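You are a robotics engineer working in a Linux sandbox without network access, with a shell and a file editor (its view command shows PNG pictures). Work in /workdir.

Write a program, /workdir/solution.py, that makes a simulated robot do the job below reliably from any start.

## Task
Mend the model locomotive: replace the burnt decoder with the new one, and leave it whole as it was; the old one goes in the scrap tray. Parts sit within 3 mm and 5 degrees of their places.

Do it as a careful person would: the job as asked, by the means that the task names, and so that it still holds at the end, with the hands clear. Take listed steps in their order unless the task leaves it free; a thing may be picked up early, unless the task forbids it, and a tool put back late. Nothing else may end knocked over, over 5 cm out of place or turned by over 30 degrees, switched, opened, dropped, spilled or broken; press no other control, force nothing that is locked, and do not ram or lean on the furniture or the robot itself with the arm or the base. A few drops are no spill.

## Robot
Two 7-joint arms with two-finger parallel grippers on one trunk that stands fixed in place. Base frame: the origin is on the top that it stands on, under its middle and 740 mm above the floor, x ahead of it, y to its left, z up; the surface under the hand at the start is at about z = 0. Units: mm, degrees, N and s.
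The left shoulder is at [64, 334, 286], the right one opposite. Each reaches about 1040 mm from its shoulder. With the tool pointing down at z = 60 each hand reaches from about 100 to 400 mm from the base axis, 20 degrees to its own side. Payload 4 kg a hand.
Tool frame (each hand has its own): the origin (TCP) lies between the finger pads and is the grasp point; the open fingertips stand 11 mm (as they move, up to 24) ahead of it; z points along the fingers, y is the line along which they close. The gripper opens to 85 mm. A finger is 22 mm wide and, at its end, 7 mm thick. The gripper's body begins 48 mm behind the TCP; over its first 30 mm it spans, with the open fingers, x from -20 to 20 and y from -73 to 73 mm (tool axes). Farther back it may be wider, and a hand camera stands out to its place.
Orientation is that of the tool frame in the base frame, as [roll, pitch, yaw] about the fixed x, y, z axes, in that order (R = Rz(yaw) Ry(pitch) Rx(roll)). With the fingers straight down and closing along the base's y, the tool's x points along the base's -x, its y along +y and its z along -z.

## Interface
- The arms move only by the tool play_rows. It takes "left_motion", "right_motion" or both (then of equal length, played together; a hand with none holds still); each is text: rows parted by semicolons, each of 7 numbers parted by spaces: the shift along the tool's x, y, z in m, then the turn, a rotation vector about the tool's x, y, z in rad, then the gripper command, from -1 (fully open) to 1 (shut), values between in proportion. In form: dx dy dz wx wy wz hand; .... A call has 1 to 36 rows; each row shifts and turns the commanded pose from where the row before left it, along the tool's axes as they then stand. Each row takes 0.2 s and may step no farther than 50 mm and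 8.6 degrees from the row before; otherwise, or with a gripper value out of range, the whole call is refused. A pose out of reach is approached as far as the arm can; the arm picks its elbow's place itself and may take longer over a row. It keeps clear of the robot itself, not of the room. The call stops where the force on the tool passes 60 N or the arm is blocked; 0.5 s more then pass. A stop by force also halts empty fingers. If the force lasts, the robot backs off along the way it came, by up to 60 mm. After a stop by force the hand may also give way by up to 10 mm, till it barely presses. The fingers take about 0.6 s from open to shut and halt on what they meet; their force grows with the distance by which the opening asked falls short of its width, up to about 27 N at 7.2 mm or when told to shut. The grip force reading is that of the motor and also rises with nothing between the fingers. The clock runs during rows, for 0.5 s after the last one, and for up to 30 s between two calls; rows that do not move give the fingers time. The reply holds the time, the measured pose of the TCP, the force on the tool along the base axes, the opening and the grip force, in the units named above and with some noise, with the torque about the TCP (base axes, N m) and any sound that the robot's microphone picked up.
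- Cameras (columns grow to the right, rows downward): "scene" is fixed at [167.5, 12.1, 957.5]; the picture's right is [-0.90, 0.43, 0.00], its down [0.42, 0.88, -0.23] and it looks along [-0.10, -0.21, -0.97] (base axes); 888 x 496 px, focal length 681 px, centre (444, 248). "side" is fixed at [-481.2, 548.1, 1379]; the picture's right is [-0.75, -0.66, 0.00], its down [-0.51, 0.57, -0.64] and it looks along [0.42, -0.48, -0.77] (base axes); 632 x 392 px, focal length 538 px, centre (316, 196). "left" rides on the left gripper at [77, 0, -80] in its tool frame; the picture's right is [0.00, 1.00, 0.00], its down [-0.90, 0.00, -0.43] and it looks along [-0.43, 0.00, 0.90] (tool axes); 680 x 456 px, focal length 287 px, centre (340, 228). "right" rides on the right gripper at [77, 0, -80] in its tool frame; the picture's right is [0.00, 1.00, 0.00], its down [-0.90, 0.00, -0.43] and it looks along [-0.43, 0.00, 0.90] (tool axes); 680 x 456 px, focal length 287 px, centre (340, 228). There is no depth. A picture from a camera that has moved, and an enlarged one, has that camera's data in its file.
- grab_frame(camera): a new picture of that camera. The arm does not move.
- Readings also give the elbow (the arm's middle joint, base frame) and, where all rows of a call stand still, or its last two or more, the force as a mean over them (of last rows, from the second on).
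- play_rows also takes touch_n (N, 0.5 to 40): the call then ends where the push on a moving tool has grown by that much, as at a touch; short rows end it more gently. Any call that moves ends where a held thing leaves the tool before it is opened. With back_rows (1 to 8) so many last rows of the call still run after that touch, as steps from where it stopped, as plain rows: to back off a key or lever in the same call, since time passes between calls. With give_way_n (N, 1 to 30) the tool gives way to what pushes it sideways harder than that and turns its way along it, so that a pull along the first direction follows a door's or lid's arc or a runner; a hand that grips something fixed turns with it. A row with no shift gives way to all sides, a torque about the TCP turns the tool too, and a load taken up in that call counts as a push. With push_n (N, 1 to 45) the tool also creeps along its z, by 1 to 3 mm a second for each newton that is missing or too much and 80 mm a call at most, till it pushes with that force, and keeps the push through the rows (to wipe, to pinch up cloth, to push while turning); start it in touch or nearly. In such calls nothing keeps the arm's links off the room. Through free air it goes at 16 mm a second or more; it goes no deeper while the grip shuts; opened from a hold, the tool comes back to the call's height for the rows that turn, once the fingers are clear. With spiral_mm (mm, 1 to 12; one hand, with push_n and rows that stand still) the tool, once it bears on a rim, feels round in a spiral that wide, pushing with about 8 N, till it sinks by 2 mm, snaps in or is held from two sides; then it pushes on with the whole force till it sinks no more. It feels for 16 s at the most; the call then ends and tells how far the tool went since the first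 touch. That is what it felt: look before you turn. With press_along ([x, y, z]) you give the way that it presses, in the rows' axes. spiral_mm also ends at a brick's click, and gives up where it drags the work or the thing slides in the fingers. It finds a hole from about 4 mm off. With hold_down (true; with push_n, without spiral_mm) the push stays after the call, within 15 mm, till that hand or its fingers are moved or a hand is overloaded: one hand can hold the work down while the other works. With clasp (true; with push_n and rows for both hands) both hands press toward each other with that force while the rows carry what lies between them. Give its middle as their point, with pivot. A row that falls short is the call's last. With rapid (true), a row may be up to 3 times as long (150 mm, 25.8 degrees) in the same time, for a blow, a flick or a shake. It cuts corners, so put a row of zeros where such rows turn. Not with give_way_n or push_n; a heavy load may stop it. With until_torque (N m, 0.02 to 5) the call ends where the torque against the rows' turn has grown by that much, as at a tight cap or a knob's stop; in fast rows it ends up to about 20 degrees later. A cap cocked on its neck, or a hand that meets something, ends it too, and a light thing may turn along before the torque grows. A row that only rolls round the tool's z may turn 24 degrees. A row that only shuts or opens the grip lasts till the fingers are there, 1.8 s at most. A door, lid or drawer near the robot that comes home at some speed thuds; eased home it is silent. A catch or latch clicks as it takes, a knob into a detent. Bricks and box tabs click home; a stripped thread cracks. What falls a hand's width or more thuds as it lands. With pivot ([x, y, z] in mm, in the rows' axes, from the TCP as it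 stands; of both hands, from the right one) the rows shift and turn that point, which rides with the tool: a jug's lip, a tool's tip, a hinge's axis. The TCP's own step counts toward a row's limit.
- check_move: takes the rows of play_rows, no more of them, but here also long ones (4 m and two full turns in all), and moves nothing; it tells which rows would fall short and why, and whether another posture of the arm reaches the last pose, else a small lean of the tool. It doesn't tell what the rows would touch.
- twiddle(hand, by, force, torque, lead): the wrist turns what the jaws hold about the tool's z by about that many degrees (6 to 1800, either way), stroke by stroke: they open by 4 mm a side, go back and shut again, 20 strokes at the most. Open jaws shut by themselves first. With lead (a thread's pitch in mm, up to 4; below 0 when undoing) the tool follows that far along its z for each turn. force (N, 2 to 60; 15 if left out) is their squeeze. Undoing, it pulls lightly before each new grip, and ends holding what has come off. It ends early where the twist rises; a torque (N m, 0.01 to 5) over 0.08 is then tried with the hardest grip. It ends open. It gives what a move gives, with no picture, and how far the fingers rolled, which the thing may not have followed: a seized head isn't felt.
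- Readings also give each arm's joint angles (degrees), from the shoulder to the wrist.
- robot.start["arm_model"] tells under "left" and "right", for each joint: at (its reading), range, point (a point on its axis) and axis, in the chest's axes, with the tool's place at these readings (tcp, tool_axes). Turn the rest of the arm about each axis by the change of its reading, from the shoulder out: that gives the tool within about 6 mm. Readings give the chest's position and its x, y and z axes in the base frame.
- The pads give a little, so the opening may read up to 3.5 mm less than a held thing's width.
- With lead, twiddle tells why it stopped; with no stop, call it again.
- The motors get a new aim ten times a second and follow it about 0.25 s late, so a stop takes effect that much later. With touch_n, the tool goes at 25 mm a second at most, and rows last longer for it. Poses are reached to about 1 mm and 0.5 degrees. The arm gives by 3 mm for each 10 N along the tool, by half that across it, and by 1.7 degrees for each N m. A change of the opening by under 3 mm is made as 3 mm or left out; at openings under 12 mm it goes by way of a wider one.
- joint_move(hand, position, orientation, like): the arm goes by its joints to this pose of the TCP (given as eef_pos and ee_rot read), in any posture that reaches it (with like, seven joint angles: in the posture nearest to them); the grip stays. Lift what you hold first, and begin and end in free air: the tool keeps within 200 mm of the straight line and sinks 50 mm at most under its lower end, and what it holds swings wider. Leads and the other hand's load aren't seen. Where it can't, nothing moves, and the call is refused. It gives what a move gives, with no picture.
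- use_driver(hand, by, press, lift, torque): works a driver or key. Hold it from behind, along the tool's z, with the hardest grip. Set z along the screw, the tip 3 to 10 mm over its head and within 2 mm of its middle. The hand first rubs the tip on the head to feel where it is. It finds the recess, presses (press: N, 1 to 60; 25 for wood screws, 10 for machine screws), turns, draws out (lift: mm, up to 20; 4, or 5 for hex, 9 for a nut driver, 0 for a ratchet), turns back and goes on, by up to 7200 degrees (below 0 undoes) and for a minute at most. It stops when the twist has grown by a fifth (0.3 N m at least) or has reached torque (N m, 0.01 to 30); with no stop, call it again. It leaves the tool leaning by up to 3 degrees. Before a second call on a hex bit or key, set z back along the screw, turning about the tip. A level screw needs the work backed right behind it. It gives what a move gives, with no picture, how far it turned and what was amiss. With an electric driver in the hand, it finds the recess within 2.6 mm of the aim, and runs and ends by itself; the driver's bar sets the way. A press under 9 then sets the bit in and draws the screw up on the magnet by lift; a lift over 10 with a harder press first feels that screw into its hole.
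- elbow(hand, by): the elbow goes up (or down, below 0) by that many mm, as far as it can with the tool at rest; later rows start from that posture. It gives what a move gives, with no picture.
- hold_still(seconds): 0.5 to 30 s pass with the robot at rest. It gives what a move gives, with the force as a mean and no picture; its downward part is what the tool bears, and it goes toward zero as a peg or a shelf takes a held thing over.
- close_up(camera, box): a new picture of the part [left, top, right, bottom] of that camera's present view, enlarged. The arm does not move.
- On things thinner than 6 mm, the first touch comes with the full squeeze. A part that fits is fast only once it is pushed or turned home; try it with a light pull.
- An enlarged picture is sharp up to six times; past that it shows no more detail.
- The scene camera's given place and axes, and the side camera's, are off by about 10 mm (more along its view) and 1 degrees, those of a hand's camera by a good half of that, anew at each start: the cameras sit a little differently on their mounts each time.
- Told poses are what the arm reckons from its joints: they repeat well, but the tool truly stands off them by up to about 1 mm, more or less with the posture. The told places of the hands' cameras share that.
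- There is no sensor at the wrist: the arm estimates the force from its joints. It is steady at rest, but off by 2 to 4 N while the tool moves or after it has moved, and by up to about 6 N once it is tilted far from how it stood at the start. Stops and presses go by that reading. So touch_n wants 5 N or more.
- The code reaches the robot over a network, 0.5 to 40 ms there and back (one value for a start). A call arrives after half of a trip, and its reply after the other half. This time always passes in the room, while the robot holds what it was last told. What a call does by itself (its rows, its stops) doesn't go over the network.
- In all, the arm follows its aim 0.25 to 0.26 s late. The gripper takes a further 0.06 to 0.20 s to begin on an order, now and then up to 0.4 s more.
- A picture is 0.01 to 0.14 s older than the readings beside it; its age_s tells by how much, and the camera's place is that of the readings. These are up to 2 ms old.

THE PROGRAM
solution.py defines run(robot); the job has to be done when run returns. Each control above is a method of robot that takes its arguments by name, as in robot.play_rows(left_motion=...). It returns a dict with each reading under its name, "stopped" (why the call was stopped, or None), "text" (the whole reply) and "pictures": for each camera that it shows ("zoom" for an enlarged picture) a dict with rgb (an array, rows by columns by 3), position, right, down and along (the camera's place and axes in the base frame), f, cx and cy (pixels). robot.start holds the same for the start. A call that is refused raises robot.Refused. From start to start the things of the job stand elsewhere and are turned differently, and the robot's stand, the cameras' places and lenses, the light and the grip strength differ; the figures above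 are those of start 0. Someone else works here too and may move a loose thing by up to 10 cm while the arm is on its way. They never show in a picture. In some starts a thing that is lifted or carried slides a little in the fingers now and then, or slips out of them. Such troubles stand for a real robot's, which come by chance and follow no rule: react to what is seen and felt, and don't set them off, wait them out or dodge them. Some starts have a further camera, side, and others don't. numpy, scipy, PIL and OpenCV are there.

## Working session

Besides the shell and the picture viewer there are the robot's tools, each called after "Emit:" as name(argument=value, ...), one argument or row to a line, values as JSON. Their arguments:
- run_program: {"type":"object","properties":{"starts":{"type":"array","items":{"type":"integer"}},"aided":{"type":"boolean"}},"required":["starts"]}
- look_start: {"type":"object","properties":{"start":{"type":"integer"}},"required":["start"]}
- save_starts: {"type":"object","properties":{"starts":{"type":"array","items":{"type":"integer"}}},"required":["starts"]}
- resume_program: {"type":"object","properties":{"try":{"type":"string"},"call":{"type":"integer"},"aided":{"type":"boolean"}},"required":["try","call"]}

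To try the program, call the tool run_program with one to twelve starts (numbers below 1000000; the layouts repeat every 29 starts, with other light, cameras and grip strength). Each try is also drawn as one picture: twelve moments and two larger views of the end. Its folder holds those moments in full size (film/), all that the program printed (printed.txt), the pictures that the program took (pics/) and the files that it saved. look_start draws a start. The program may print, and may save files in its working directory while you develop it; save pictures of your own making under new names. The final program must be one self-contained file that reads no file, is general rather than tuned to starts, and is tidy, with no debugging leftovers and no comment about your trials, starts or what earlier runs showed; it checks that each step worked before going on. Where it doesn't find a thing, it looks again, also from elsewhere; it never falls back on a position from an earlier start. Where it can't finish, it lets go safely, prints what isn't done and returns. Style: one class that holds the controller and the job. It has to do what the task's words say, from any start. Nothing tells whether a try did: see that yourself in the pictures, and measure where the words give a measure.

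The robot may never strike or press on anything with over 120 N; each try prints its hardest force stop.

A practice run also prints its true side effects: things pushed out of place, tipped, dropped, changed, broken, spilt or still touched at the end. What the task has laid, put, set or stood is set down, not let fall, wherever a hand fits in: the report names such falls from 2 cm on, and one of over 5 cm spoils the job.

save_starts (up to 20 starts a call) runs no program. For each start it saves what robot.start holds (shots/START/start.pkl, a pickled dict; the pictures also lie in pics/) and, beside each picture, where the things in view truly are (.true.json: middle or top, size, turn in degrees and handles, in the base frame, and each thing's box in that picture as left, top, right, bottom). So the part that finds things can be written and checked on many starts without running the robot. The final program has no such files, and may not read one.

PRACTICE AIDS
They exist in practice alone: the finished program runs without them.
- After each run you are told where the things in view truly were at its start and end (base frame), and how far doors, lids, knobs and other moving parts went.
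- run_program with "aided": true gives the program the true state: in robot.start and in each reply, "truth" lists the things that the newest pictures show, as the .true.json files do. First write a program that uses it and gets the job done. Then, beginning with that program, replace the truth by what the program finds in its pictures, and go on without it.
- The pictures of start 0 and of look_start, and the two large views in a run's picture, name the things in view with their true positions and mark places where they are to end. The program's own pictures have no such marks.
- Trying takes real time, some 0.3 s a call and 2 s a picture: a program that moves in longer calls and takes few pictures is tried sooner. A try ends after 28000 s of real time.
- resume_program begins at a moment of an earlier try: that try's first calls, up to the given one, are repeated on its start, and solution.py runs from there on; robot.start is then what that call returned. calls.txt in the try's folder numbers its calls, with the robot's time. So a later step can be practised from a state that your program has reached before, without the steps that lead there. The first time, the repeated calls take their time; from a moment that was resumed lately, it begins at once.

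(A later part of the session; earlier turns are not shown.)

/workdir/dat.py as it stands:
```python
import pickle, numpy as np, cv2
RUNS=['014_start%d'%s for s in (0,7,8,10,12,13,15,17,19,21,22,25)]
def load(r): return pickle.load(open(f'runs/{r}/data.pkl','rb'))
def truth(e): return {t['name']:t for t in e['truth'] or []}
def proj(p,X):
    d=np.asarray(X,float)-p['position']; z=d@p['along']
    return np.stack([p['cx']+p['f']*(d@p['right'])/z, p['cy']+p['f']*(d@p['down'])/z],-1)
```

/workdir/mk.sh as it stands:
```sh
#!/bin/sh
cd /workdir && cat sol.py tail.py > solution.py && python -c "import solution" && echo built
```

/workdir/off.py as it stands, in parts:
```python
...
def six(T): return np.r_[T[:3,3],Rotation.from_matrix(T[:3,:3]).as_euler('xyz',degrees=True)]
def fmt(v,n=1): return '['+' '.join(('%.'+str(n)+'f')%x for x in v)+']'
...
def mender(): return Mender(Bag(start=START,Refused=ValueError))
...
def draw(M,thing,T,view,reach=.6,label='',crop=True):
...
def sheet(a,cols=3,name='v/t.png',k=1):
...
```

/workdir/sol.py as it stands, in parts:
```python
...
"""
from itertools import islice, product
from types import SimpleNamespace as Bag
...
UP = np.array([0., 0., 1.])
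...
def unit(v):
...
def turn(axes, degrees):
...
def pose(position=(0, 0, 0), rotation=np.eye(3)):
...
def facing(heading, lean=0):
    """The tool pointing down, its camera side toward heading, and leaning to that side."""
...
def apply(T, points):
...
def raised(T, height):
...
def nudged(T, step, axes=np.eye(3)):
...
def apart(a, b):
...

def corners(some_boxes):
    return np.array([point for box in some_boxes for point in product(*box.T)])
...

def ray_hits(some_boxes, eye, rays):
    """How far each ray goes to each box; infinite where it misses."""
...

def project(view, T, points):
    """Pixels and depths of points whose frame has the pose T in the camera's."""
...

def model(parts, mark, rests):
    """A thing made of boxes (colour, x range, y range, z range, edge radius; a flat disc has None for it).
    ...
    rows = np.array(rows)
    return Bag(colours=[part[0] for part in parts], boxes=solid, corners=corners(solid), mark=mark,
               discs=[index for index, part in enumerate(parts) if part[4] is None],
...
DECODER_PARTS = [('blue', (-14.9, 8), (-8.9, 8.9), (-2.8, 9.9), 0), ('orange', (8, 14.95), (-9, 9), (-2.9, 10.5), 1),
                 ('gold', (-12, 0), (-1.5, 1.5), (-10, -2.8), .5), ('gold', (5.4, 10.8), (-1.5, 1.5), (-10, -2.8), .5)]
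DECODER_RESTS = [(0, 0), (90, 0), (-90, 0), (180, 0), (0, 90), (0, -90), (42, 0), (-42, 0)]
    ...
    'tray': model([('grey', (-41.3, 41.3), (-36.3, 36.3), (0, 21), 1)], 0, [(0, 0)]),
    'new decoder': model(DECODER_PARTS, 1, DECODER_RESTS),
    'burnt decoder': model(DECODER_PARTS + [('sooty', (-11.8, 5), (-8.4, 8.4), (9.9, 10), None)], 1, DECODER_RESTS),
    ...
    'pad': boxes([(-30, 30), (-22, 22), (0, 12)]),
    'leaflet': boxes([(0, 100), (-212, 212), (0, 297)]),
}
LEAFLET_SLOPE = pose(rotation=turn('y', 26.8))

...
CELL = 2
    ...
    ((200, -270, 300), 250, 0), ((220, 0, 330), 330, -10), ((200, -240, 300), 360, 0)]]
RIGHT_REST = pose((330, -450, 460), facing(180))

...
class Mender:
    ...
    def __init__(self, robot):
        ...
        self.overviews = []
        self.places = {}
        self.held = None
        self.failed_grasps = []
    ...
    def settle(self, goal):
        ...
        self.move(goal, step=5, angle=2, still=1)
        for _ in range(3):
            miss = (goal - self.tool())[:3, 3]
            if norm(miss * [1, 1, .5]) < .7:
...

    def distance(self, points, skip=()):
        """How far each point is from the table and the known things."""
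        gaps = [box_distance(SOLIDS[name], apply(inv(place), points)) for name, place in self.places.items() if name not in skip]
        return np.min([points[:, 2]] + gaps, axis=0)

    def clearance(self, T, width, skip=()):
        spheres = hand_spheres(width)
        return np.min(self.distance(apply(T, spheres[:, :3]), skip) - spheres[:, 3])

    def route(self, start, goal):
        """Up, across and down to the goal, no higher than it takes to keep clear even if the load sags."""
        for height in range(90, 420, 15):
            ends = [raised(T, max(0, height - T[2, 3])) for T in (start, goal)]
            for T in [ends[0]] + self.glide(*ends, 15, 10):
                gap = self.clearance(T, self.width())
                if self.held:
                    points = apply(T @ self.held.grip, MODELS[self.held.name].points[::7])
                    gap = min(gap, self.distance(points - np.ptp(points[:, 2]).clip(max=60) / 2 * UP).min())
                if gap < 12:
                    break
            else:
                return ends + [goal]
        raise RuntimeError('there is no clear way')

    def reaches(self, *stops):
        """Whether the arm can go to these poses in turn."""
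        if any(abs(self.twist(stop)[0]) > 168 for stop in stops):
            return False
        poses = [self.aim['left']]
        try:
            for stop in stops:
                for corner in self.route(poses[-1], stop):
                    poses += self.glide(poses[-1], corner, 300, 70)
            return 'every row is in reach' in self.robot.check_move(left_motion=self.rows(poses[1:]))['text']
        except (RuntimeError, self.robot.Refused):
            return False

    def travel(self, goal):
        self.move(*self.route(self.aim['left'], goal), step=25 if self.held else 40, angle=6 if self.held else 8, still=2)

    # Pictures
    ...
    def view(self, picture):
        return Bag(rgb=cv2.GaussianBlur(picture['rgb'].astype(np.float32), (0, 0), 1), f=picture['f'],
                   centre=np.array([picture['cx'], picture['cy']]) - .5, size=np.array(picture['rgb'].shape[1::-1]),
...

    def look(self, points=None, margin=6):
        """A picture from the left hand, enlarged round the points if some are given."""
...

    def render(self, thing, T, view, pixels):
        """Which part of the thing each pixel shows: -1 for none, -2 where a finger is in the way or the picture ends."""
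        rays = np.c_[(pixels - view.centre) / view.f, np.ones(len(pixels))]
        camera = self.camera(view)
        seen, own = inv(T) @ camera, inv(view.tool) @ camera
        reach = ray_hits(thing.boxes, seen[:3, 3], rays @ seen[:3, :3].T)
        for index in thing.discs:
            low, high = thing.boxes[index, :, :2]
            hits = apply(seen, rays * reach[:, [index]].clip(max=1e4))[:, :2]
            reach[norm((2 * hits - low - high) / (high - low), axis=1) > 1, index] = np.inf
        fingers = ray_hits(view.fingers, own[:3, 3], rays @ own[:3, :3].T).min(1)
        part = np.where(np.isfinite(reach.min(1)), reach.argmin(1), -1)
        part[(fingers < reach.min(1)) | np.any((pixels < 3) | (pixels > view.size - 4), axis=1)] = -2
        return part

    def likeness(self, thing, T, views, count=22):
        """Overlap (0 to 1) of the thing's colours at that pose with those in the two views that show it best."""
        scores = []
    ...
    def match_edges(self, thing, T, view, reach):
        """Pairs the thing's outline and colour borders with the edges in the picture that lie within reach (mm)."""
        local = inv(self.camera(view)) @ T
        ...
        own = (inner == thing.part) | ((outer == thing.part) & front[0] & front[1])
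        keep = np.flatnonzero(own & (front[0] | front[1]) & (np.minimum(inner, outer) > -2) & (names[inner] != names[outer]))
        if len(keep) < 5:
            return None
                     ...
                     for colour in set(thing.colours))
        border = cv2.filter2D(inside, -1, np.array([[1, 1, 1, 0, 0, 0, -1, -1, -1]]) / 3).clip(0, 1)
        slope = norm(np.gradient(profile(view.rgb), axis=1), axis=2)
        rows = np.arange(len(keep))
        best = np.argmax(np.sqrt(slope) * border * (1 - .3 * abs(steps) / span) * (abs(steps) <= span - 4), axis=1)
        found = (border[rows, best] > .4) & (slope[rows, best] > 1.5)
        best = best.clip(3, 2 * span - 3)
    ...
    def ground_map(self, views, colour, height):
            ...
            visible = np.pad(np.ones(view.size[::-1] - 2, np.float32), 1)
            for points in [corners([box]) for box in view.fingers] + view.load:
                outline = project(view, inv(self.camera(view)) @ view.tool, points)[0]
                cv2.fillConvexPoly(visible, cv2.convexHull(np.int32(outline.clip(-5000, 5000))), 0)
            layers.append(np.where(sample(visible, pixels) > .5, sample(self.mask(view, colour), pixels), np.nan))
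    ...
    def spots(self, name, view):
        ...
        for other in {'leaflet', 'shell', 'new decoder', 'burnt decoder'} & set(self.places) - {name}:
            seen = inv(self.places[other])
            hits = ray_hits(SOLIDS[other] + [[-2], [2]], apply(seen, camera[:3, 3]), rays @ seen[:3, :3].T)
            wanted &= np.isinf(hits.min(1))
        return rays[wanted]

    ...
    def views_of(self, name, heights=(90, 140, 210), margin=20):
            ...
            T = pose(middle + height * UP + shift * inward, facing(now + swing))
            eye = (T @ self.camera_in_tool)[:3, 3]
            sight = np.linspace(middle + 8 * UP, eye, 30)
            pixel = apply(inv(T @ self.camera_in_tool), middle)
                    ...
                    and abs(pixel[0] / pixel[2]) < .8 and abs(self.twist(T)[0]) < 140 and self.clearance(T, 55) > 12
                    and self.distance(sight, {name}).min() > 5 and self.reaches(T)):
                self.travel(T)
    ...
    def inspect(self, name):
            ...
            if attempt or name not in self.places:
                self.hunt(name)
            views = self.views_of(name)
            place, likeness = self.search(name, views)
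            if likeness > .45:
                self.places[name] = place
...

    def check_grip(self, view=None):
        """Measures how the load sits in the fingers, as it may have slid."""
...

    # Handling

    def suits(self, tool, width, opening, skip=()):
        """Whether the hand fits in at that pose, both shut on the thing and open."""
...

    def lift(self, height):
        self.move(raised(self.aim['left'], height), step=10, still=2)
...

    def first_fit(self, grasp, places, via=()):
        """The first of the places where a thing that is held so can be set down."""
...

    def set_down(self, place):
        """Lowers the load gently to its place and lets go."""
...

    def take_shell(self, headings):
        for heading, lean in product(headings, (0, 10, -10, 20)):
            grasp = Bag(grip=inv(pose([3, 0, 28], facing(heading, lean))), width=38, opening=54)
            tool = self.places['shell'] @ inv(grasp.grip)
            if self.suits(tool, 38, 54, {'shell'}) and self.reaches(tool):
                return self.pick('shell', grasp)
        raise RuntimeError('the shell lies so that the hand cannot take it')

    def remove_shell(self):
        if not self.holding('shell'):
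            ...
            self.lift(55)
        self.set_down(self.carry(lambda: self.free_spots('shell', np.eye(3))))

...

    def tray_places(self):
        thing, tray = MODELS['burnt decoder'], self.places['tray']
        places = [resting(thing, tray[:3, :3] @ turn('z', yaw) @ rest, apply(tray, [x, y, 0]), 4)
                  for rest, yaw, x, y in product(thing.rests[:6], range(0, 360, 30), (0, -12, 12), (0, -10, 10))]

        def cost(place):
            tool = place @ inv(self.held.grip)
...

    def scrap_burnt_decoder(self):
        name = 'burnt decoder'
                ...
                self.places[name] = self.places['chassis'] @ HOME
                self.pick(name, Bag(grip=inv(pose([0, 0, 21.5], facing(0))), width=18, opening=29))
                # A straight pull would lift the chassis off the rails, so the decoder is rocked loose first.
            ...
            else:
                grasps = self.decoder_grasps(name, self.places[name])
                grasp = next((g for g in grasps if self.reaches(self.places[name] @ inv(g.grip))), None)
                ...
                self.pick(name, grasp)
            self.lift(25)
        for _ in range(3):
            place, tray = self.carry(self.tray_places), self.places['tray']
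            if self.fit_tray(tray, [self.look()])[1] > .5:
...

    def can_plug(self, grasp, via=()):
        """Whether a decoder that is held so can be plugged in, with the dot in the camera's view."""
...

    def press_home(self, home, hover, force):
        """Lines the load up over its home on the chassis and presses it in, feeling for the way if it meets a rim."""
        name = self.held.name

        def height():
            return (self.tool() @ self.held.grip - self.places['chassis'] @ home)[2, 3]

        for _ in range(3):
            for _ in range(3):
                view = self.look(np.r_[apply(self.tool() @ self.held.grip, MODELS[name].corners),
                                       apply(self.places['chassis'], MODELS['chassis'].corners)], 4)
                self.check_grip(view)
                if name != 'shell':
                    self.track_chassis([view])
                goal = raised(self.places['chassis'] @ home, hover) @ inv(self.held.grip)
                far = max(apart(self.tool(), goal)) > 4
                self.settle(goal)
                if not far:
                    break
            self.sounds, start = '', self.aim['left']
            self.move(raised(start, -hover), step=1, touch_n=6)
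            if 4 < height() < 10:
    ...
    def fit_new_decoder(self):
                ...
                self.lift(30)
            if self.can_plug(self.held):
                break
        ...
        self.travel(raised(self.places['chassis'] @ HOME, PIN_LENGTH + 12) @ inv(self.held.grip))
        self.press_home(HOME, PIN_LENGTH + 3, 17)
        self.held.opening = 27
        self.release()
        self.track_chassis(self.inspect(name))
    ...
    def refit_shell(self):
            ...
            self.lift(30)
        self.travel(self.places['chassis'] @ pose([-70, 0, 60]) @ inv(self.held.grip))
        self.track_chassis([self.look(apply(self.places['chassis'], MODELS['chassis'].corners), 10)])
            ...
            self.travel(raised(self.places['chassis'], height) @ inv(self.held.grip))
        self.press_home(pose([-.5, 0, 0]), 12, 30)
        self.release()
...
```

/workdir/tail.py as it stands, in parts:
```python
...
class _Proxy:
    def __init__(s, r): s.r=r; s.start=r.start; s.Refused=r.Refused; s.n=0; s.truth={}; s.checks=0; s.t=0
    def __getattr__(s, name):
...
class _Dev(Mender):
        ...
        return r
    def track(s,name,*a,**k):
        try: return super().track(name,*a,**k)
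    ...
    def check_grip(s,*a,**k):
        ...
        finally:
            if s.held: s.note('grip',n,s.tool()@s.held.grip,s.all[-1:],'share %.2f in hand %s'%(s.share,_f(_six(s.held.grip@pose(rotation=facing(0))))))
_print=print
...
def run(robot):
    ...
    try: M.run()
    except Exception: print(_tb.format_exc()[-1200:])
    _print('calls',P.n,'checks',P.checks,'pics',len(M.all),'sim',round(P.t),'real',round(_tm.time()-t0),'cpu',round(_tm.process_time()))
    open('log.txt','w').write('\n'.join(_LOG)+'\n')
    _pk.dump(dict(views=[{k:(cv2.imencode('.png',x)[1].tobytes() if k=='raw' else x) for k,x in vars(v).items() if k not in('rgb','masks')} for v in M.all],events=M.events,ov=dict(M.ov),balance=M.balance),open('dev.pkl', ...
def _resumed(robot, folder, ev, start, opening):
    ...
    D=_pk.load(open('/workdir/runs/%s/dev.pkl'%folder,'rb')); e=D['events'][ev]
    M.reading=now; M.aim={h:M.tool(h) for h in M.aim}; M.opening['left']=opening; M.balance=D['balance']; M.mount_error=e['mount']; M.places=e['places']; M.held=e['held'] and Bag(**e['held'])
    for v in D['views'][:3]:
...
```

View /workdir/v/t.png

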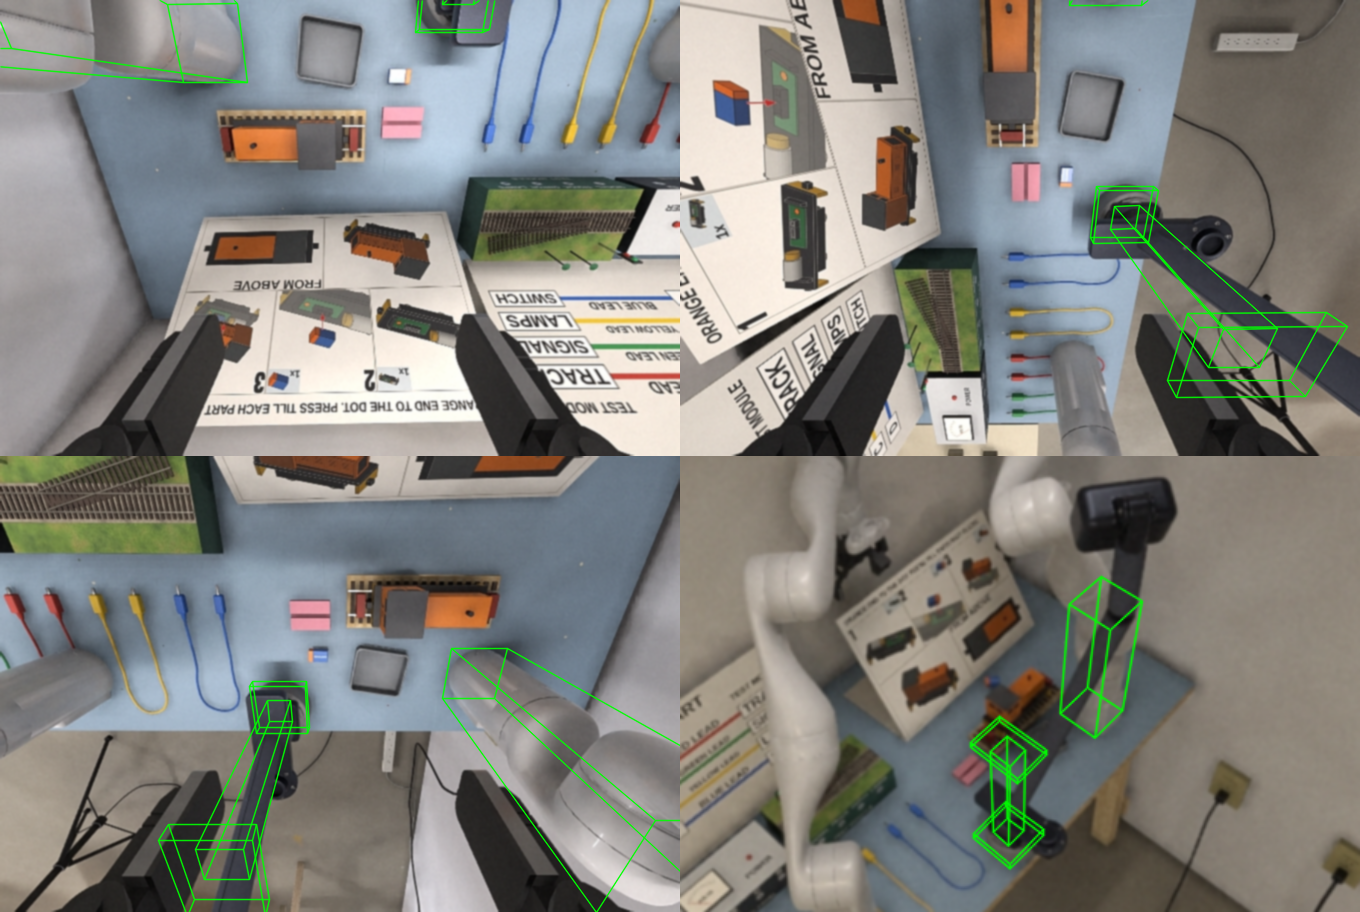

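```bash
cd /workdir && cp sol.py sol_a.py && python - <<'E'
s=open('sol.py').read()
def rep(a,b,n=1):
    global s
    assert s.count(a)>=1,a
    s=s.replace(a,b)
def between(a,b,new):
    global s
    i=s.index(a); j=s.index(b,i); s=s[:i]+new+s[j:]
rep("def corners(some","""def column(x, y, radius, top):
    return [[(x - a * radius, x + a * radius), (y - b * radius, y + b * radius), (0, top)] for a, b in ((1, .4), (.72, .72), (.4, 1))]


def corners(some""")
rep("""    'leaflet': boxes([(0, 100), (-212, 212), (0, 297)]),
""","""    'leaflet': boxes([(0, 100), (-212, 212), (0, 297)]),
    'robot': boxes(*column(0, 0, 47, 105), *column(-35, 0, 30, 900), *column(60, -330, 46, 600), *column(60, 330, 46, 340)),
""")
rep("('gold', (-12, 0), (-1.5, 1.5), (-10, -2.8), .5), ('gold', (5.4, 10.8),","('gold', (-11, 1), (-1.5, 1.5), (-10, -2.8), .5), ('gold', (6.2, 11.6),")
rep("RIGHT_REST =","HUB = (180, -140)\nCLUTTER_HEIGHT = 75\nRIGHT_REST =")
rep("        self.places = {}\n","        self.places = {'robot': np.eye(4)}\n        self.clutter_gap = np.full(GRID.shape[:2], 1000, np.float32)\n")
between("    def distance(","    def reaches(",'''    def distance(self, points, skip=()):
        """How far each point is from the table, the known things and the clutter."""
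        gaps = [box_distance(SOLIDS[name], apply(inv(place), points)) for name, place in self.places.items() if name not in skip]
        clutter = sample(self.clutter_gap, (points[None, :, :2] - GRID[0, 0]) / CELL)[0]
        return np.min([points[:, 2], np.maximum(clutter, points[:, 2] - CLUTTER_HEIGHT)] + gaps, axis=0)

    def clearance(self, T, width, skip=()):
        spheres = hand_spheres(width)
        return np.min(self.distance(apply(T, spheres[:, :3]), skip) - spheres[:, 3])

    def in_sight(self, name, point, tool):
        """Whether nothing else stands between the camera of a hand at that pose and a point on the thing."""
        return self.distance(np.linspace(point, (tool @ self.camera_in_tool)[:3, 3], 30)[2:], {name}).min() > 3

    def route(self, start, goal):
        """Up, across and down to the goal, no higher than it takes to keep clear even if the load sags.

        Where the hand would swing against the robot itself, it goes by way of the hub and makes its turn there.
        """
        spheres = hand_spheres(self.width())

        def own_gap(T):
            return np.min(box_distance(SOLIDS['robot'], apply(T, spheres[:, :3])) - spheres[:, 3])

        def clear(T):
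            if self.held:
                points = apply(T @ self.held.grip, MODELS[self.held.name].points[::7])
                if self.distance(points - np.ptp(points[:, 2]).clip(max=60) / 2 * UP).min() < 12:
                    return False
            return self.clearance(T, self.width(), {'robot'}) > 12 and own_gap(T) > least

        for height, detour in product(range(90, 420, 15), (False, True)):
            first, last = (raised(T, max(0, height - T[2, 3])) for T in (start, goal))
            least = min(0, own_gap(first), own_gap(last)) - 1
            way = [first] + [pose([*HUB, T[2, 3]], T[:3, :3]) for T in (first, last) if detour] + [last]
            if clear(first) and clear(last) and all(clear(T) for a, b in zip(way, way[1:]) for T in self.glide(a, b, 15, 10)):
                return way + [goal]
        raise RuntimeError('there is no clear way')

''')
# occluders
between("        return Bag(rgb=cv2.Gauss","    def look(",'''        screens = {'fingers': (self.tool(), finger_boxes(self.width()))}
        if self.held:
            screens[self.held.name] = (self.tool() @ self.held.grip, MODELS[self.held.name].boxes + [[-1], [1]])
        return Bag(rgb=cv2.GaussianBlur(picture['rgb'].astype(np.float32), (0, 0), 1), f=picture['f'],
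                   centre=np.array([picture['cx'], picture['cy']]) - .5, size=np.array(picture['rgb'].shape[1::-1]),
                   told=self.told_camera(picture), screens=screens, masks={})

''')
between("    def render(","    def likeness",'''    def render(self, thing, T, view, pixels):
        """Which part of the thing each pixel shows: -1 for none, -2 where the hand is in the way or the picture ends."""
        camera = self.camera(view)
        eye, rays = camera[:3, 3], np.c_[(pixels - view.centre) / view.f, np.ones(len(pixels))] @ camera[:3, :3].T
        reach = ray_hits(thing.boxes, T, eye, rays)
        for index in thing.discs:
            low, high = thing.boxes[index, :, :2]
            hits = apply(inv(T), eye + rays * reach[:, [index]].clip(max=1e4))[:, :2]
            reach[norm((2 * hits - low - high) / (high - low), axis=1) > 1, index] = np.inf
        part = np.where(np.isfinite(reach.min(1)), reach.argmin(1), -1)
        for name, (place, solid) in view.screens.items():
            if MODELS.get(name) is not thing:
                part[ray_hits(solid, place, eye, rays).min(1) < reach.min(1)] = -2
        part[np.any((pixels < 3) | (pixels > view.size - 4), axis=1)] = -2
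        return part

''')
between("def ray_hits(","def project",'''def ray_hits(some_boxes, T, eye, rays):
    """How far each ray goes to each of the boxes, whose frame has the pose T; infinite where it misses."""
    ends = (some_boxes - (eye - T[:3, 3]) @ T[:3, :3]) / ((rays @ T[:3, :3])[:, None, None] + 1e-12)
    near, far = ends.min(2).max(2), ends.max(2).min(2)
    return np.where((near <= far) & (near > 0), near, np.inf)


''')
between("            for points in [corners([box]) for box in view.fingers]","                cv2.fillConvexPoly",'''            for place, box in [(place, box) for place, solid in view.screens.values() for box in solid]:
                outline = project(view, inv(self.camera(view)) @ place, corners([box]))[0]
''')
between("            seen = inv(self.places[other])\n","        return rays[wanted]",'''            wanted &= np.isinf(ray_hits(SOLIDS[other] + [[-2], [2]], self.places[other], camera[:3, 3], rays).min(1))
''')
# creases
rep('''"""Pairs the thing's outline and colour borders with''','''"""Pairs the thing's outline, colour borders and creases with''')
rep("""        keep = np.flatnonzero(own & (front[0] | front[1]) & (np.minimum(inner, outer) > -2) & (names[inner] != names[outer]))
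""","""        crease = front[0] & front[1] & (inner == outer) & np.isin(names[inner], thing.creased)
        keep = np.flatnonzero(own & (front[0] | front[1]) & (np.minimum(inner, outer) > -2) & (crease | (names[inner] != names[outer])))
""")
rep("""/ 3).clip(0, 1)
""","""/ 3).clip(0, 1)
        for colour in thing.creased:
            solid = cv2.dilate(profile(self.mask(view, colour)), np.ones((1, 7)))
            border = np.where((crease & (names[inner] == colour))[keep, None], solid, border)
""")
rep("def model(parts, mark, rests):","def model(parts, mark, rests, creased=()):")
rep("corners=corners(solid), mark=mark,","corners=corners(solid), mark=mark, creased=creased,")
rep("1, DECODER_RESTS)","1, DECODER_RESTS, ('blue', 'orange'))")
open('sol.py','w').write(s)
E
cat > rep.py <<'E'
# replay helpers on dev.pkl
from off import *
import glob
def run(name):
    r=glob.glob('runs/'+name)[0]; D=pickle.load(open(r+'/dev.pkl','rb')); M=mender(); M.balance=D['balance']; return M,D
def getview(D,i,held=None):
    v=dict(D['views'][i]); v['rgb']=cv2.GaussianBlur(cv2.imdecode(np.frombuffer(v['raw'],np.uint8),1).astype(np.float32),(0,0),1); v['masks']={}
    if 'screens' not in v:
        v['screens']={'fingers':(v['tool'],v['fingers'])}
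        if held: v['screens'][held['name']]=(v['tool']@held['grip'],MODELS[held['name']].boxes+[[-1],[1]])
    v['tool']=v['screens']['fingers'][0]; return Bag(**v)
def at(M,D,n):
    e=D['events'][n]; M.mount_error=e['mount'].copy(); M.places={'robot':np.eye(4),**e['places']}; M.held=e['held'] and Bag(**e['held'])
    vs=[getview(D,i,e['held']) for i in e['views']]; T=vs[-1].tool
    M.reading={'left_eef_pos':T[:3,3],'left_ee_rot':six(T)[3:],'left_gripper_width':M.held.width if M.held else 54}; M.aim['left']=T
    if 'clutter' in D: M.clutter_gap=D['clutter']
    return e,vs
E
cat > t12.py <<'E'
from rep import *
ims=[]
for name,evs in (('019_start13',(23,24,25,29,30,34)),('019_start6',(24,25,26)),('017_start8',(16,19,24,25,29,35))):
    M,D=run(name)
    for n in evs:
        e,vs=at(M,D,n); t=vs[0].truth[e['name']]; out=[]; g0=M.held.grip.copy()
        for tilt in (0,6,-6):
            M.held.grip=inv(M.tool())@nudged(M.tool()@g0,np.r_[0,0,0,0,tilt,0],M.tool()[:3,:3])
            M.check_grip(vs[0]); T=M.tool()@M.held.grip; out.append('%s t%.1f s%.2f'%(fmt(T[:3,3]-t['centre']),slant(T[:3,2]),M.fit(MODELS[e['name']],T,[.1]*6,vs,reaches=(.5,))[1]))
        print(name,n,'true tilt',t['tilt'],' | '.join(out)); ims.append(draw(M,MODELS[e['name']],T,vs[0]))
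sheet([ims[i] for i in (0,1,3,6,9,11)],k=.7)
E
python t12.py
```

```text
019_start13 23 true tilt 1 [0.2 0.8 -1.3] t4.0 s0.94 | [0.5 1.0 -1.7] t3.7 s0.92 | [0.5 1.0 -1.7] t3.7 s0.92
019_start13 24 true tilt 9 [-2.6 -0.3 -1.1] t6.9 s0.99 | [-2.5 -0.3 -1.0] t6.6 s0.99 | [-2.2 -0.2 -0.1] t20.0 s0.83
019_start13 25 true tilt 7 [-1.4 -0.1 -1.2] t8.1 s0.94 | [-1.4 -0.1 -1.2] t8.1 s0.94 | [-1.4 -0.1 -0.2] t5.5 s0.77
019_start13 29 true tilt 90 [-1.8 -0.1 -0.3] t92.7 s0.78 | [-1.4 -0.0 0.1] t93.2 s0.81 | [-2.2 -0.3 -0.8] t91.7 s0.85
019_start13 30 true tilt 90 [-1.7 -0.1 -0.1] t92.2 s0.87 | [-1.6 -0.2 -0.0] t92.5 s0.85 | [-2.4 -0.1 -0.8] t90.7 s0.84
019_start13 34 true tilt 90 [-0.9 -0.5 0.4] t93.8 s0.86 | [-1.2 -0.5 0.1] t93.7 s0.87 | [-2.1 -0.5 -0.9] t91.7 s0.84
019_start6 24 true tilt 0 [-0.6 1.2 -0.9] t11.0 s0.85 | [0.1 0.6 -1.2] t5.4 s0.87 | [-0.6 1.3 -1.0] t11.2 s0.86
019_start6 25 true tilt 12 [3.3 -0.7 2.5] t0.4 s0.92 | [2.4 -0.5 2.4] t6.0 s0.94 | [3.3 -0.7 2.4] t0.4 s0.92
019_start6 26 true tilt 12 [2.3 -1.0 3.7] t0.9 s0.91 | [1.4 -0.7 3.8] t6.0 s0.91 | [2.4 -1.0 3.7] t0.7 s0.92
017_start8 16 true tilt 9 [0.5 -0.0 -0.1] t8.8 s0.74 | [0.4 -0.0 -0.1] t8.8 s0.74 | [0.4 -0.0 -0.1] t8.8 s0.74
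017_start8 19 true tilt 0 [0.5 -0.1 0.5] t0.5 s0.78 | [0.5 -0.1 0.6] t0.8 s0.78 | [0.5 0.0 0.5] t0.3 s0.78
017_start8 24 true tilt 0 [-0.3 -0.0 -0.8] t1.3 s0.95 | [-0.2 -0.1 -0.7] t1.4 s0.93 | [-0.3 0.1 -0.9] t1.0 s0.96
017_start8 25 true tilt 0 [0.1 -0.5 0.7] t1.1 s1.00 | [0.2 -0.5 0.7] t1.3 s0.98 | [0.1 -0.4 0.6] t0.9 s1.00
017_start8 29 true tilt 0 [0.4 -0.8 0.3] t0.3 s0.94 | [0.4 -0.9 0.4] t0.5 s0.97 | [0.4 -0.8 0.3] t0.3 s0.94
017_start8 35 true tilt 0 [-0.2 -1.4 0.6] t0.7 s1.00 | [-0.2 -1.5 0.6] t0.9 s1.00 | [-0.2 -1.3 0.5] t0.5 s1.00
```

View /workdir/v/t.png

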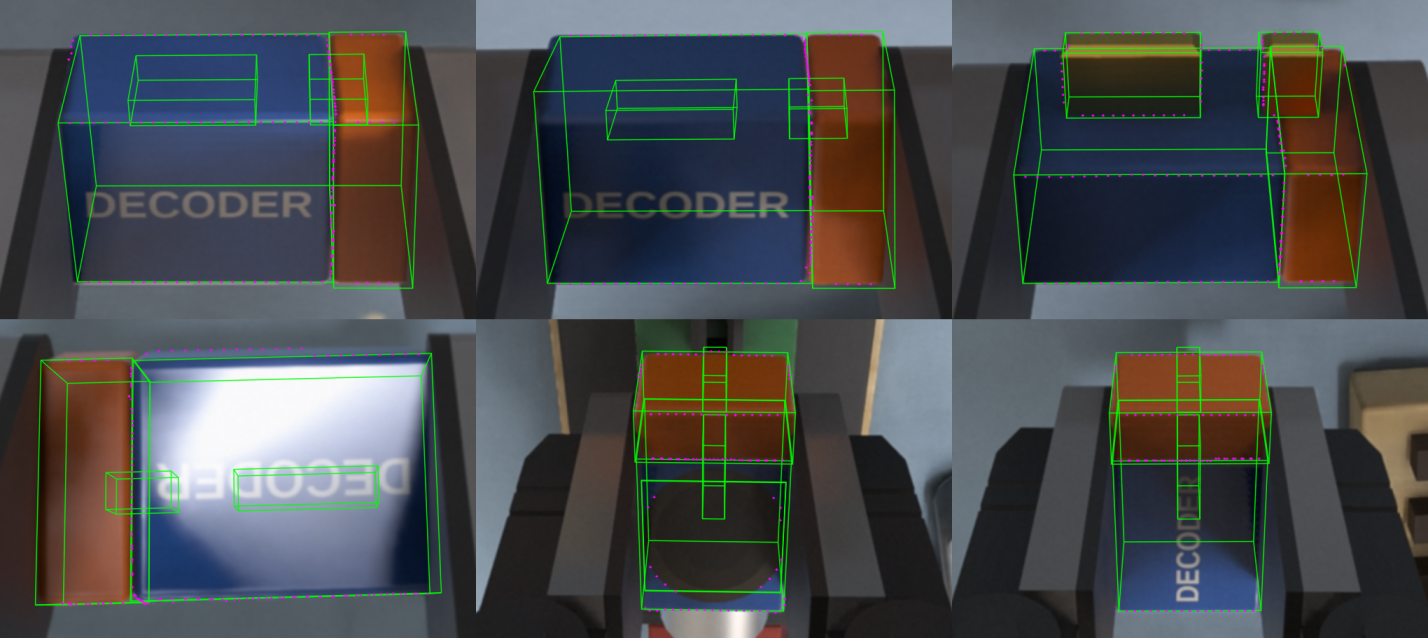

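```bash
cd /workdir && python - <<'E'
s=open('sol.py').read()
def rep(a,b,n=1):
    global s
    assert s.count(a)>=1,a
    s=s.replace(a,b)
def between(a,b,new):
    global s
    i=s.index(a); j=s.index(b,i); s=s[:i]+new+s[j:]
between("    def check_grip(","    # Handling",'''    def check_grip(self):
        """Measures how the load sits in the fingers, as it may have slid."""
        held, thing, tool = self.held, MODELS[self.held.name], self.tool()
        if abs(self.width() - held.width) > 4:
            raise RuntimeError('the %s has left the fingers' % held.name)
        prior, axes, size = tool @ held.grip, tool[:3, :3], np.ptp(thing.corners)
        views = [self.look(apply(prior, thing.corners), size / 3)]
        fits = [self.fit(thing, prior, [1, 1, 1, .7, 1.5, .7], views, axes, (1.5, .8, .5))]
        if fits[0][1] < .85 or max(apart(fits[0][0], prior)) > 1.5:
            for sag, tilt in product((0, size / 6), (0, -12, 12, -25, 25)):
                T = nudged(raised(prior, -sag), [0, 0, 0, 0, tilt, 0], axes)
                T = self.climb(thing, T, views, [size / 12, 0, size / 12, 0, size / 20, 0], axes)
                T, _ = self.fit(thing, T, [5, 1, 5, .7, 8, .7], views, axes)
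                fits.append(self.fit(thing, T, [5, 1, 5, .7, 8, .7], views, axes, (1.5, .8, .5)))
        scores = [self.likeness(thing, T, views, 40) + share - min(sum(apart(T, prior)) / 100, .1) for T, share in fits]
        if max(scores) < .8:
            raise RuntimeError('the %s does not sit in the fingers as it should' % held.name)
        held.grip = inv(tool) @ fits[np.argmax(scores)][0]

    def map_clutter(self):
        """Notes where the overviews show neither the table nor a known thing."""
        layers = self.ground_map(self.overviews, 'table', 0)
        cells = np.insert(GRID[::2, ::2], 2, 0, axis=2)
        for layer, view in zip(layers, self.overviews):
            eye = self.camera(view)[:3, 3]
            hits = [ray_hits(SOLIDS[name] + [[-10], [10]], place, eye, cells.reshape(-1, 3) - eye).min(1) for name, place in self.places.items()]
            layer[np.kron(np.isfinite(np.min(hits, axis=0)).reshape(cells.shape[:2]), np.ones((2, 2))) > 0] = np.nan
        clutter = np.isfinite(layers).any(0) & (np.nansum(layers, 0) < .5)
        clutter = cv2.morphologyEx(np.uint8(clutter), cv2.MORPH_OPEN, np.ones((9, 9)))
        self.clutter_gap = CELL * cv2.distanceTransform(1 - clutter, cv2.DIST_L2, 5)

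    def free_spots(self, name, rest):
        """Poses for the thing on bare table, with costs that are low where there is room and the way is short."""
        thing = MODELS[name]
        bare = cv2.medianBlur(np.uint8(np.nansum(self.ground_map(self.overviews, 'table', 0), 0) > .5), 3)
        bare &= np.array([self.distance(np.insert(row, 2, 10, axis=1), {name}) > 9.9 for row in GRID])
        room = CELL * cv2.distanceTransform(np.pad(bare[1:-1, 1:-1], 1), cv2.DIST_L2, 5)
        spots = GRID[::4, ::4].reshape(-1, 2)
        patches = spots // 64 @ [100, 1]
        choices = []
        for yaw in range(0, 360, 15):
            rotation = turn('z', yaw) @ rest
            outline = spots[:, None] + (thing.points[::len(thing.points) // 80] @ rotation.T)[:, :2]
            gap = sample(room, (outline - GRID[0, 0]) / CELL).min(1)
            cost = norm(spots - HUB, axis=1) / 20 + norm(spots - self.shoulder, axis=1) / 20 - gap.clip(max=25)
            if name != 'new decoder' and 'new decoder' in self.places:
                cost += (80 - norm(outline - self.places['new decoder'][:2, 3], axis=2).min(1)).clip(0) / 3
            order = np.array([i for i in np.argsort(cost) if gap[i] >= 5], int)
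            choices += [(cost[i], resting(thing, rotation, spots[i], 0)) for i in order[np.unique(patches[order], return_index=True)[1]]]
        return choices

''')
between("    def suits(","    def lift(",'''    def suits(self, tool, grasp, skip=()):
        """Whether the hand fits in at that pose, both shut on the thing and open."""
        return (slant(-tool[:3, 2]) < 52 and abs(self.twist(tool)[0]) < 165
                and min(self.clearance(tool, width, {grasp.name, *skip}) for width in (grasp.width, grasp.opening)) > 1.2)

    def strain(self, tool):
        """A cost for poses of the hand that lean or lie near the end of the wrist's range."""
        return slant(-tool[:3, 2]) ** 2 / 300 + max(0, abs(self.twist(tool)[0]) - 135) / 8

    def decoder_grasps(self, name):
        """The ways to take a decoder as it lies, by its sides or its ends, the easiest first."""
        place, grasps = self.places[name], []
        for (heading, width), lean in product(((0, 18), (180, 18), (90, 30), (270, 30)), range(-180, 180, 10)):
            rotation = facing(heading, lean)
            tool = place @ pose(3.5 * UP - rotation[:, 2] * (finger_length(width) - 5), rotation)
            if abs(tool[2, 1]) > .45 or any(max(apart(tool, T)) < 12 for T in self.failed_grasps):
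                continue
            for lift, spare in product((0, 2, 4), (12, 7)):
                T = raised(tool, lift)
                grasp = Bag(name=name, grip=inv(T) @ place, width=width, opening=width + spare)
                if self.suits(T, grasp) and self.in_sight(name, place[:3, 3], T):
                    # Seen square on, a face tells little about the tilt.
                    square_on = abs(unit((inv(grasp.grip) @ self.camera_in_tool)[:3, 3])).max() > .96
                    grasp.cost = (self.strain(T) + 10 * abs(T[2, 1]) + lift + width / 6 - spare / 3 + 2 * square_on
                                  + max(0, 5 - self.clearance(T, grasp.opening, {name})))
                    grasps.append(grasp)
                    break
        return sorted(grasps, key=lambda grasp: grasp.cost)

    def pick(self, grasp):
        """Takes the thing, looking once more just above it and with the fingers round it."""
        name = grasp.name
        self.set_jaws(grasp.opening)
        goal = self.places[name] @ inv(grasp.grip)
        away = unit(UP - goal[2, 1] * goal[:3, 1]) * (np.ptp(MODELS[name].corners[:, 2]) + 4)
        self.failed_grasps.append(goal)
        self.travel(pose(away) @ goal)
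        self.track(name)
        self.settle(pose(away) @ self.places[name] @ inv(grasp.grip))
        if self.move(pose(-away) @ self.aim['left'], step=4, still=1, touch_n=7):
            raise RuntimeError('the fingers met something beside the %s' % name)
        self.track(name)
        self.settle(self.places[name] @ inv(grasp.grip))
        self.set_jaws(0)
        if abs(self.width() - grasp.width) > 3:
            self.set_jaws(grasp.opening)
            raise RuntimeError('the fingers did not close on the %s' % name)
        self.failed_grasps.pop()
        grasp.grip, self.held = inv(self.tool()) @ self.places.pop(name), grasp

''')
between("    def first_fit(","    def set_down(",'''    def best_place(self, grasp, choices, via=()):
        """The cheapest of the choices (cost, place) where a thing that is held so can be set down, or None."""
        tools = [(cost, place @ inv(grasp.grip)) for cost, place in choices]
        tools.sort(key=lambda choice: choice[0] + self.strain(choice[1]) + apart(choice[1], self.aim['left'])[1] / 40)
        tried = []
        for _, tool in tools:
            if len(tried) < 12 and self.suits(tool, grasp) and all(sum(apart(tool, T)) > 40 for T in tried):
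                if self.reaches(*via, tool):
                    return tool @ grasp.grip
                tried.append(tool)
        return None

    def carry(self, choices):
        """Takes the load to just above the best of the places, and gives that place."""
        for _ in range(3):
            place = self.best_place(self.held, choices)
            if place is None:
                raise RuntimeError('there is no room for the %s' % self.held.name)
            tool = place @ inv(self.held.grip)
            self.travel(raised(tool, 35))
            self.check_grip()
            if max(apart(place @ inv(self.held.grip), tool)) < 4:
                break
        return place

''')
between("    def take_shell(","    def remove_shell",'''    def take_shell(self, headings):
        for lean, heading in product((0, 10, -10, 20, -20), headings):
            grasp = Bag(name='shell', grip=inv(pose([3, 0, 28], facing(heading, lean))), width=38, opening=54)
            tool = self.places['shell'] @ inv(grasp.grip)
            if self.suits(tool, grasp) and self.reaches(tool):
                return self.pick(grasp)
        raise RuntimeError('the shell lies so that the hand cannot take it')

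''')
rep("self.carry(lambda: self.free_spots('shell', np.eye(3)))","self.carry(self.free_spots('shell', np.eye(3)))")
between("    def tray_places(","    def scrap_burnt",'''    def tray_places(self):
        thing, tray = MODELS['burnt decoder'], self.places['tray']
        return [(np.hypot(x, y) / 3, resting(thing, tray[:3, :3] @ turn('z', yaw) @ rest, apply(tray, [x, y, 0]), 4))
                for rest, yaw, x, y in product(thing.rests, range(0, 360, 30), (0, -12, 12), (0, -9, 9))]

''')
rep("self.carry(self.tray_places)","self.carry(self.tray_places())")
rep("self.pick(name, Bag(grip=inv(pose([0, 0, 21.5]","self.pick(Bag(name=name, grip=inv(pose([0, 0, 21.5]")
between("                grasps = self.decoder_grasps(name, self.places[name])","            self.lift(25)",'''                self.pick(self.first_in_reach(name, self.decoder_grasps(name)))
''')
rep("    def pick(self, grasp):",'''    def first_in_reach(self, name, grasps, wanted=lambda grasp, tool: True):
        for grasp in grasps[:16]:
            tool = self.places[name] @ inv(grasp.grip)
            if self.reaches(tool) and wanted(grasp, tool):
                return grasp
        raise RuntimeError('the %s lies so that the hand cannot take it' % name)

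    def pick(self, grasp):''')
between("    def can_plug(","    def press_home(",'''    def plugging(self, grasp):
        """The pose of the hand when it has plugged in a decoder that it holds so."""
        return self.places['chassis'] @ HOME @ inv(grasp.grip)

    def regrasp_places(self):
        """Where the new decoder may rest to be taken anew: in the pad's groove, leaning on its pins or on its side."""
        choices = [(cost / 4 + abs(roll) / 6, place) for roll in (42, -42, 90, -90)
                   for cost, place in self.free_spots('new decoder', turn('x', roll))]
        if 'pad' in self.places:
            choices += [(sink, self.places['pad'] @ pose([0, 0, 15 + sink], turn('z', yaw))) for sink in (0, 3) for yaw in (0, 180)]
        return choices

    def take_new_decoder(self):
        """Takes the new decoder so that it can be plugged in, or else so that it can be put down better."""
        name = 'new decoder'
        grasps = self.decoder_grasps(name)
        direct = [grasp for grasp in grasps if self.suits(self.plugging(grasp), grasp)]
        direct.sort(key=lambda grasp: grasp.cost + 1.5 * self.strain(self.plugging(grasp)))
        try:
            grasp = self.first_in_reach(name, direct, lambda grasp, tool: self.reaches(tool, self.plugging(grasp)))
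        except RuntimeError:
            choices = self.regrasp_places()
            grasps.sort(key=lambda grasp: grasp.cost + slant(-grasp.grip[:3, 2]) / 5)
            grasp = self.first_in_reach(name, grasps, lambda grasp, tool: self.best_place(grasp, choices, [tool]) is not None)
        self.pick(grasp)

''')
between("    def press_home(","            self.sounds, start",'''    def press_home(self, home, hover, force):
        """Lines the load up over its home on the chassis and presses it in, feeling for the way if it meets a rim."""
        name = self.held.name

        def goal(height):
            return raised(self.places['chassis'] @ home, height) @ inv(self.held.grip)

        def height():
            return (self.tool() @ self.held.grip - self.places['chassis'] @ home)[2, 3]

        for _ in range(3):
            back = unit((goal(0) @ self.camera_in_tool - goal(0))[:3, 3] * [1, 1, 0]) * np.ptp(MODELS[name].corners) * -.55
            self.travel(pose(back) @ goal(60))
            self.track_chassis([self.look(apply(self.places['chassis'], MODELS['chassis'].corners), 10)])
            for _ in range(3):
                self.check_grip()
                if max(apart(self.tool(), goal(hover + 18))) < 4:
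                    break
                self.travel(goal(hover + 18))
            self.settle(goal(hover))
''')
between("            if self.can_plug(self.held):","        self.press_home(HOME",'''            if self.suits(self.plugging(self.held), self.held) and self.reaches(self.plugging(self.held)):
                break
            self.set_down(self.carry(self.regrasp_places()))
        else:
            raise RuntimeError('the new decoder could not be turned the right way up')
''')
rep("        self.held.opening = 27\n","        self.held.opening = self.held.width + 8\n")
between("        self.travel(self.places['chassis'] @ pose([-70","        self.press_home(pose([-.5","")
rep("from itertools import islice, product","from itertools import product")
rep("""                self.hunt(name)

    def take_shell""","""                self.hunt(name)
        self.map_clutter()

    def take_shell""")
between("            eye = (T @ self.camera_in_tool)[:3, 3]\n            sight","            pixel =","            eye = (T @ self.camera_in_tool)[:3, 3]\n")
rep("self.distance(sight, {name}).min() > 5 and","self.in_sight(name, middle + 4 * UP, T) and")
rep("            for _ in range(3):\n                try:","            for _ in range(5):\n                try:")
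open('sol.py','w').write(s)
t=open('tail.py').read()
t=t.replace("            s.n+=1\n","            s.n+=1\n            if _tm.time()-s.t0>1100: raise TimeoutError('watchdog')\n").replace("s.checks=0; s.t=0","s.checks=0; s.t=0; s.t0=_tm.time()")
t=t.replace("balance=M.balance)","balance=M.balance,clutter=M.clutter_gap)").replace("M.places=e['places'];","M.places=e['places']; M.clutter_gap=D['clutter'];")
t=t.replace("'share %.2f in hand %s'%(s.share,_f(","'in hand %s'%(_f(").replace("[-1200:]","[-500:]")
t=t.replace("    def track(s,name","""    def pick(s,g):
        _log('## pick %s w%d tool %s'%(g.name,g.width,_f(_six(s.places[g.name]@inv(g.grip)),0))); return super().pick(g)
    def track(s,name""")
open('tail.py','w').write(t)
E
cat > t13.py <<'E'
from rep import *
ims=[]
for name in ('019_start13','019_start6','019_start16','019_start0'):
    M,D=run(name); e,vs=at(M,D,8); M.overviews=[getview(D,i) for i in range(3)]; M.reaches=lambda *a:True
    t0=time.time(); M.map_clutter(); t1=time.time(); ch=M.free_spots('shell',np.eye(3)); t2=time.time()
    g=Bag(name='shell',grip=inv(pose([3,0,28],facing(0))),width=38,opening=54); P=M.best_place(g,ch); t3=time.time(); M.places['shell']=P
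    M.pick=lambda g:print('   pick',g.width,g.opening,fmt(six(M.places[g.name]@inv(g.grip)),0),'plug',fmt(six(M.plugging(g)),0),'%.1f'%g.cost)
    print(name,'shell to',fmt(six(P),0),'dec',fmt(six(M.places['new decoder']),0)); M.take_new_decoder(); t4=time.time(); print('   ',fmt(np.diff([t0,t1,t2,t3,t4])))
    im=np.dstack([np.uint8(M.clutter_gap==0)*255,np.uint8(np.nansum(M.ground_map(M.overviews,'table',0),0)>.5)*120,np.uint8([M.distance(np.insert(r,2,3,axis=1))<2.9 for r in GRID])*255]); ims.append(im[::-1])
sheet(ims,4,k=1.2)
E
python t13.py
```

```text
019_start13 shell to [256 -36 0 0 0 -75] dec [253 -287 10 -4 1 113]
   pick 30 42 [252 -288 32 -179 4 -157] plug [179 -240 86 -180 0 -0] 1.2
    [0.7 0.8 0.0 2.9]
019_start6 shell to [208 20 0 0 0 165] dec [43 -245 11 -42 11 48]
   pick 30 42 [38 -236 32 -168 21 143] plug [173 -240 86 -180 -20 -0] 9.2
    [0.7 0.8 0.0 2.8]
019_start16 shell to [248 -12 0 0 0 -90] dec [134 -10 16 3 1 -114]
   pick 18 30 [133 -10 38 -177 1 -114] plug [182 -241 87 180 0 -90] 0.4
    [0.7 0.8 0.0 0.3]
019_start0 shell to [144 28 0 0 0 0] dec [272 -248 9 -2 1 46]
   pick 18 30 [272 -247 32 178 1 46] plug [180 -240 87 180 0 -90] -0.6
    [0.7 0.8 0.0 0.3]
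```

View /workdir/v/t.png

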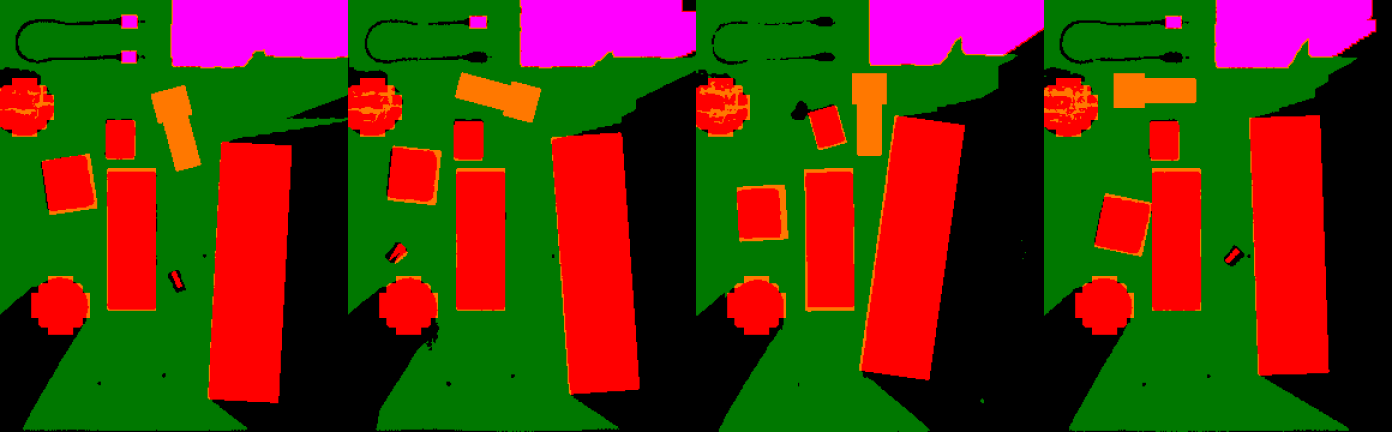

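```bash
cd /workdir && ./mk.sh
```

```text
built
```

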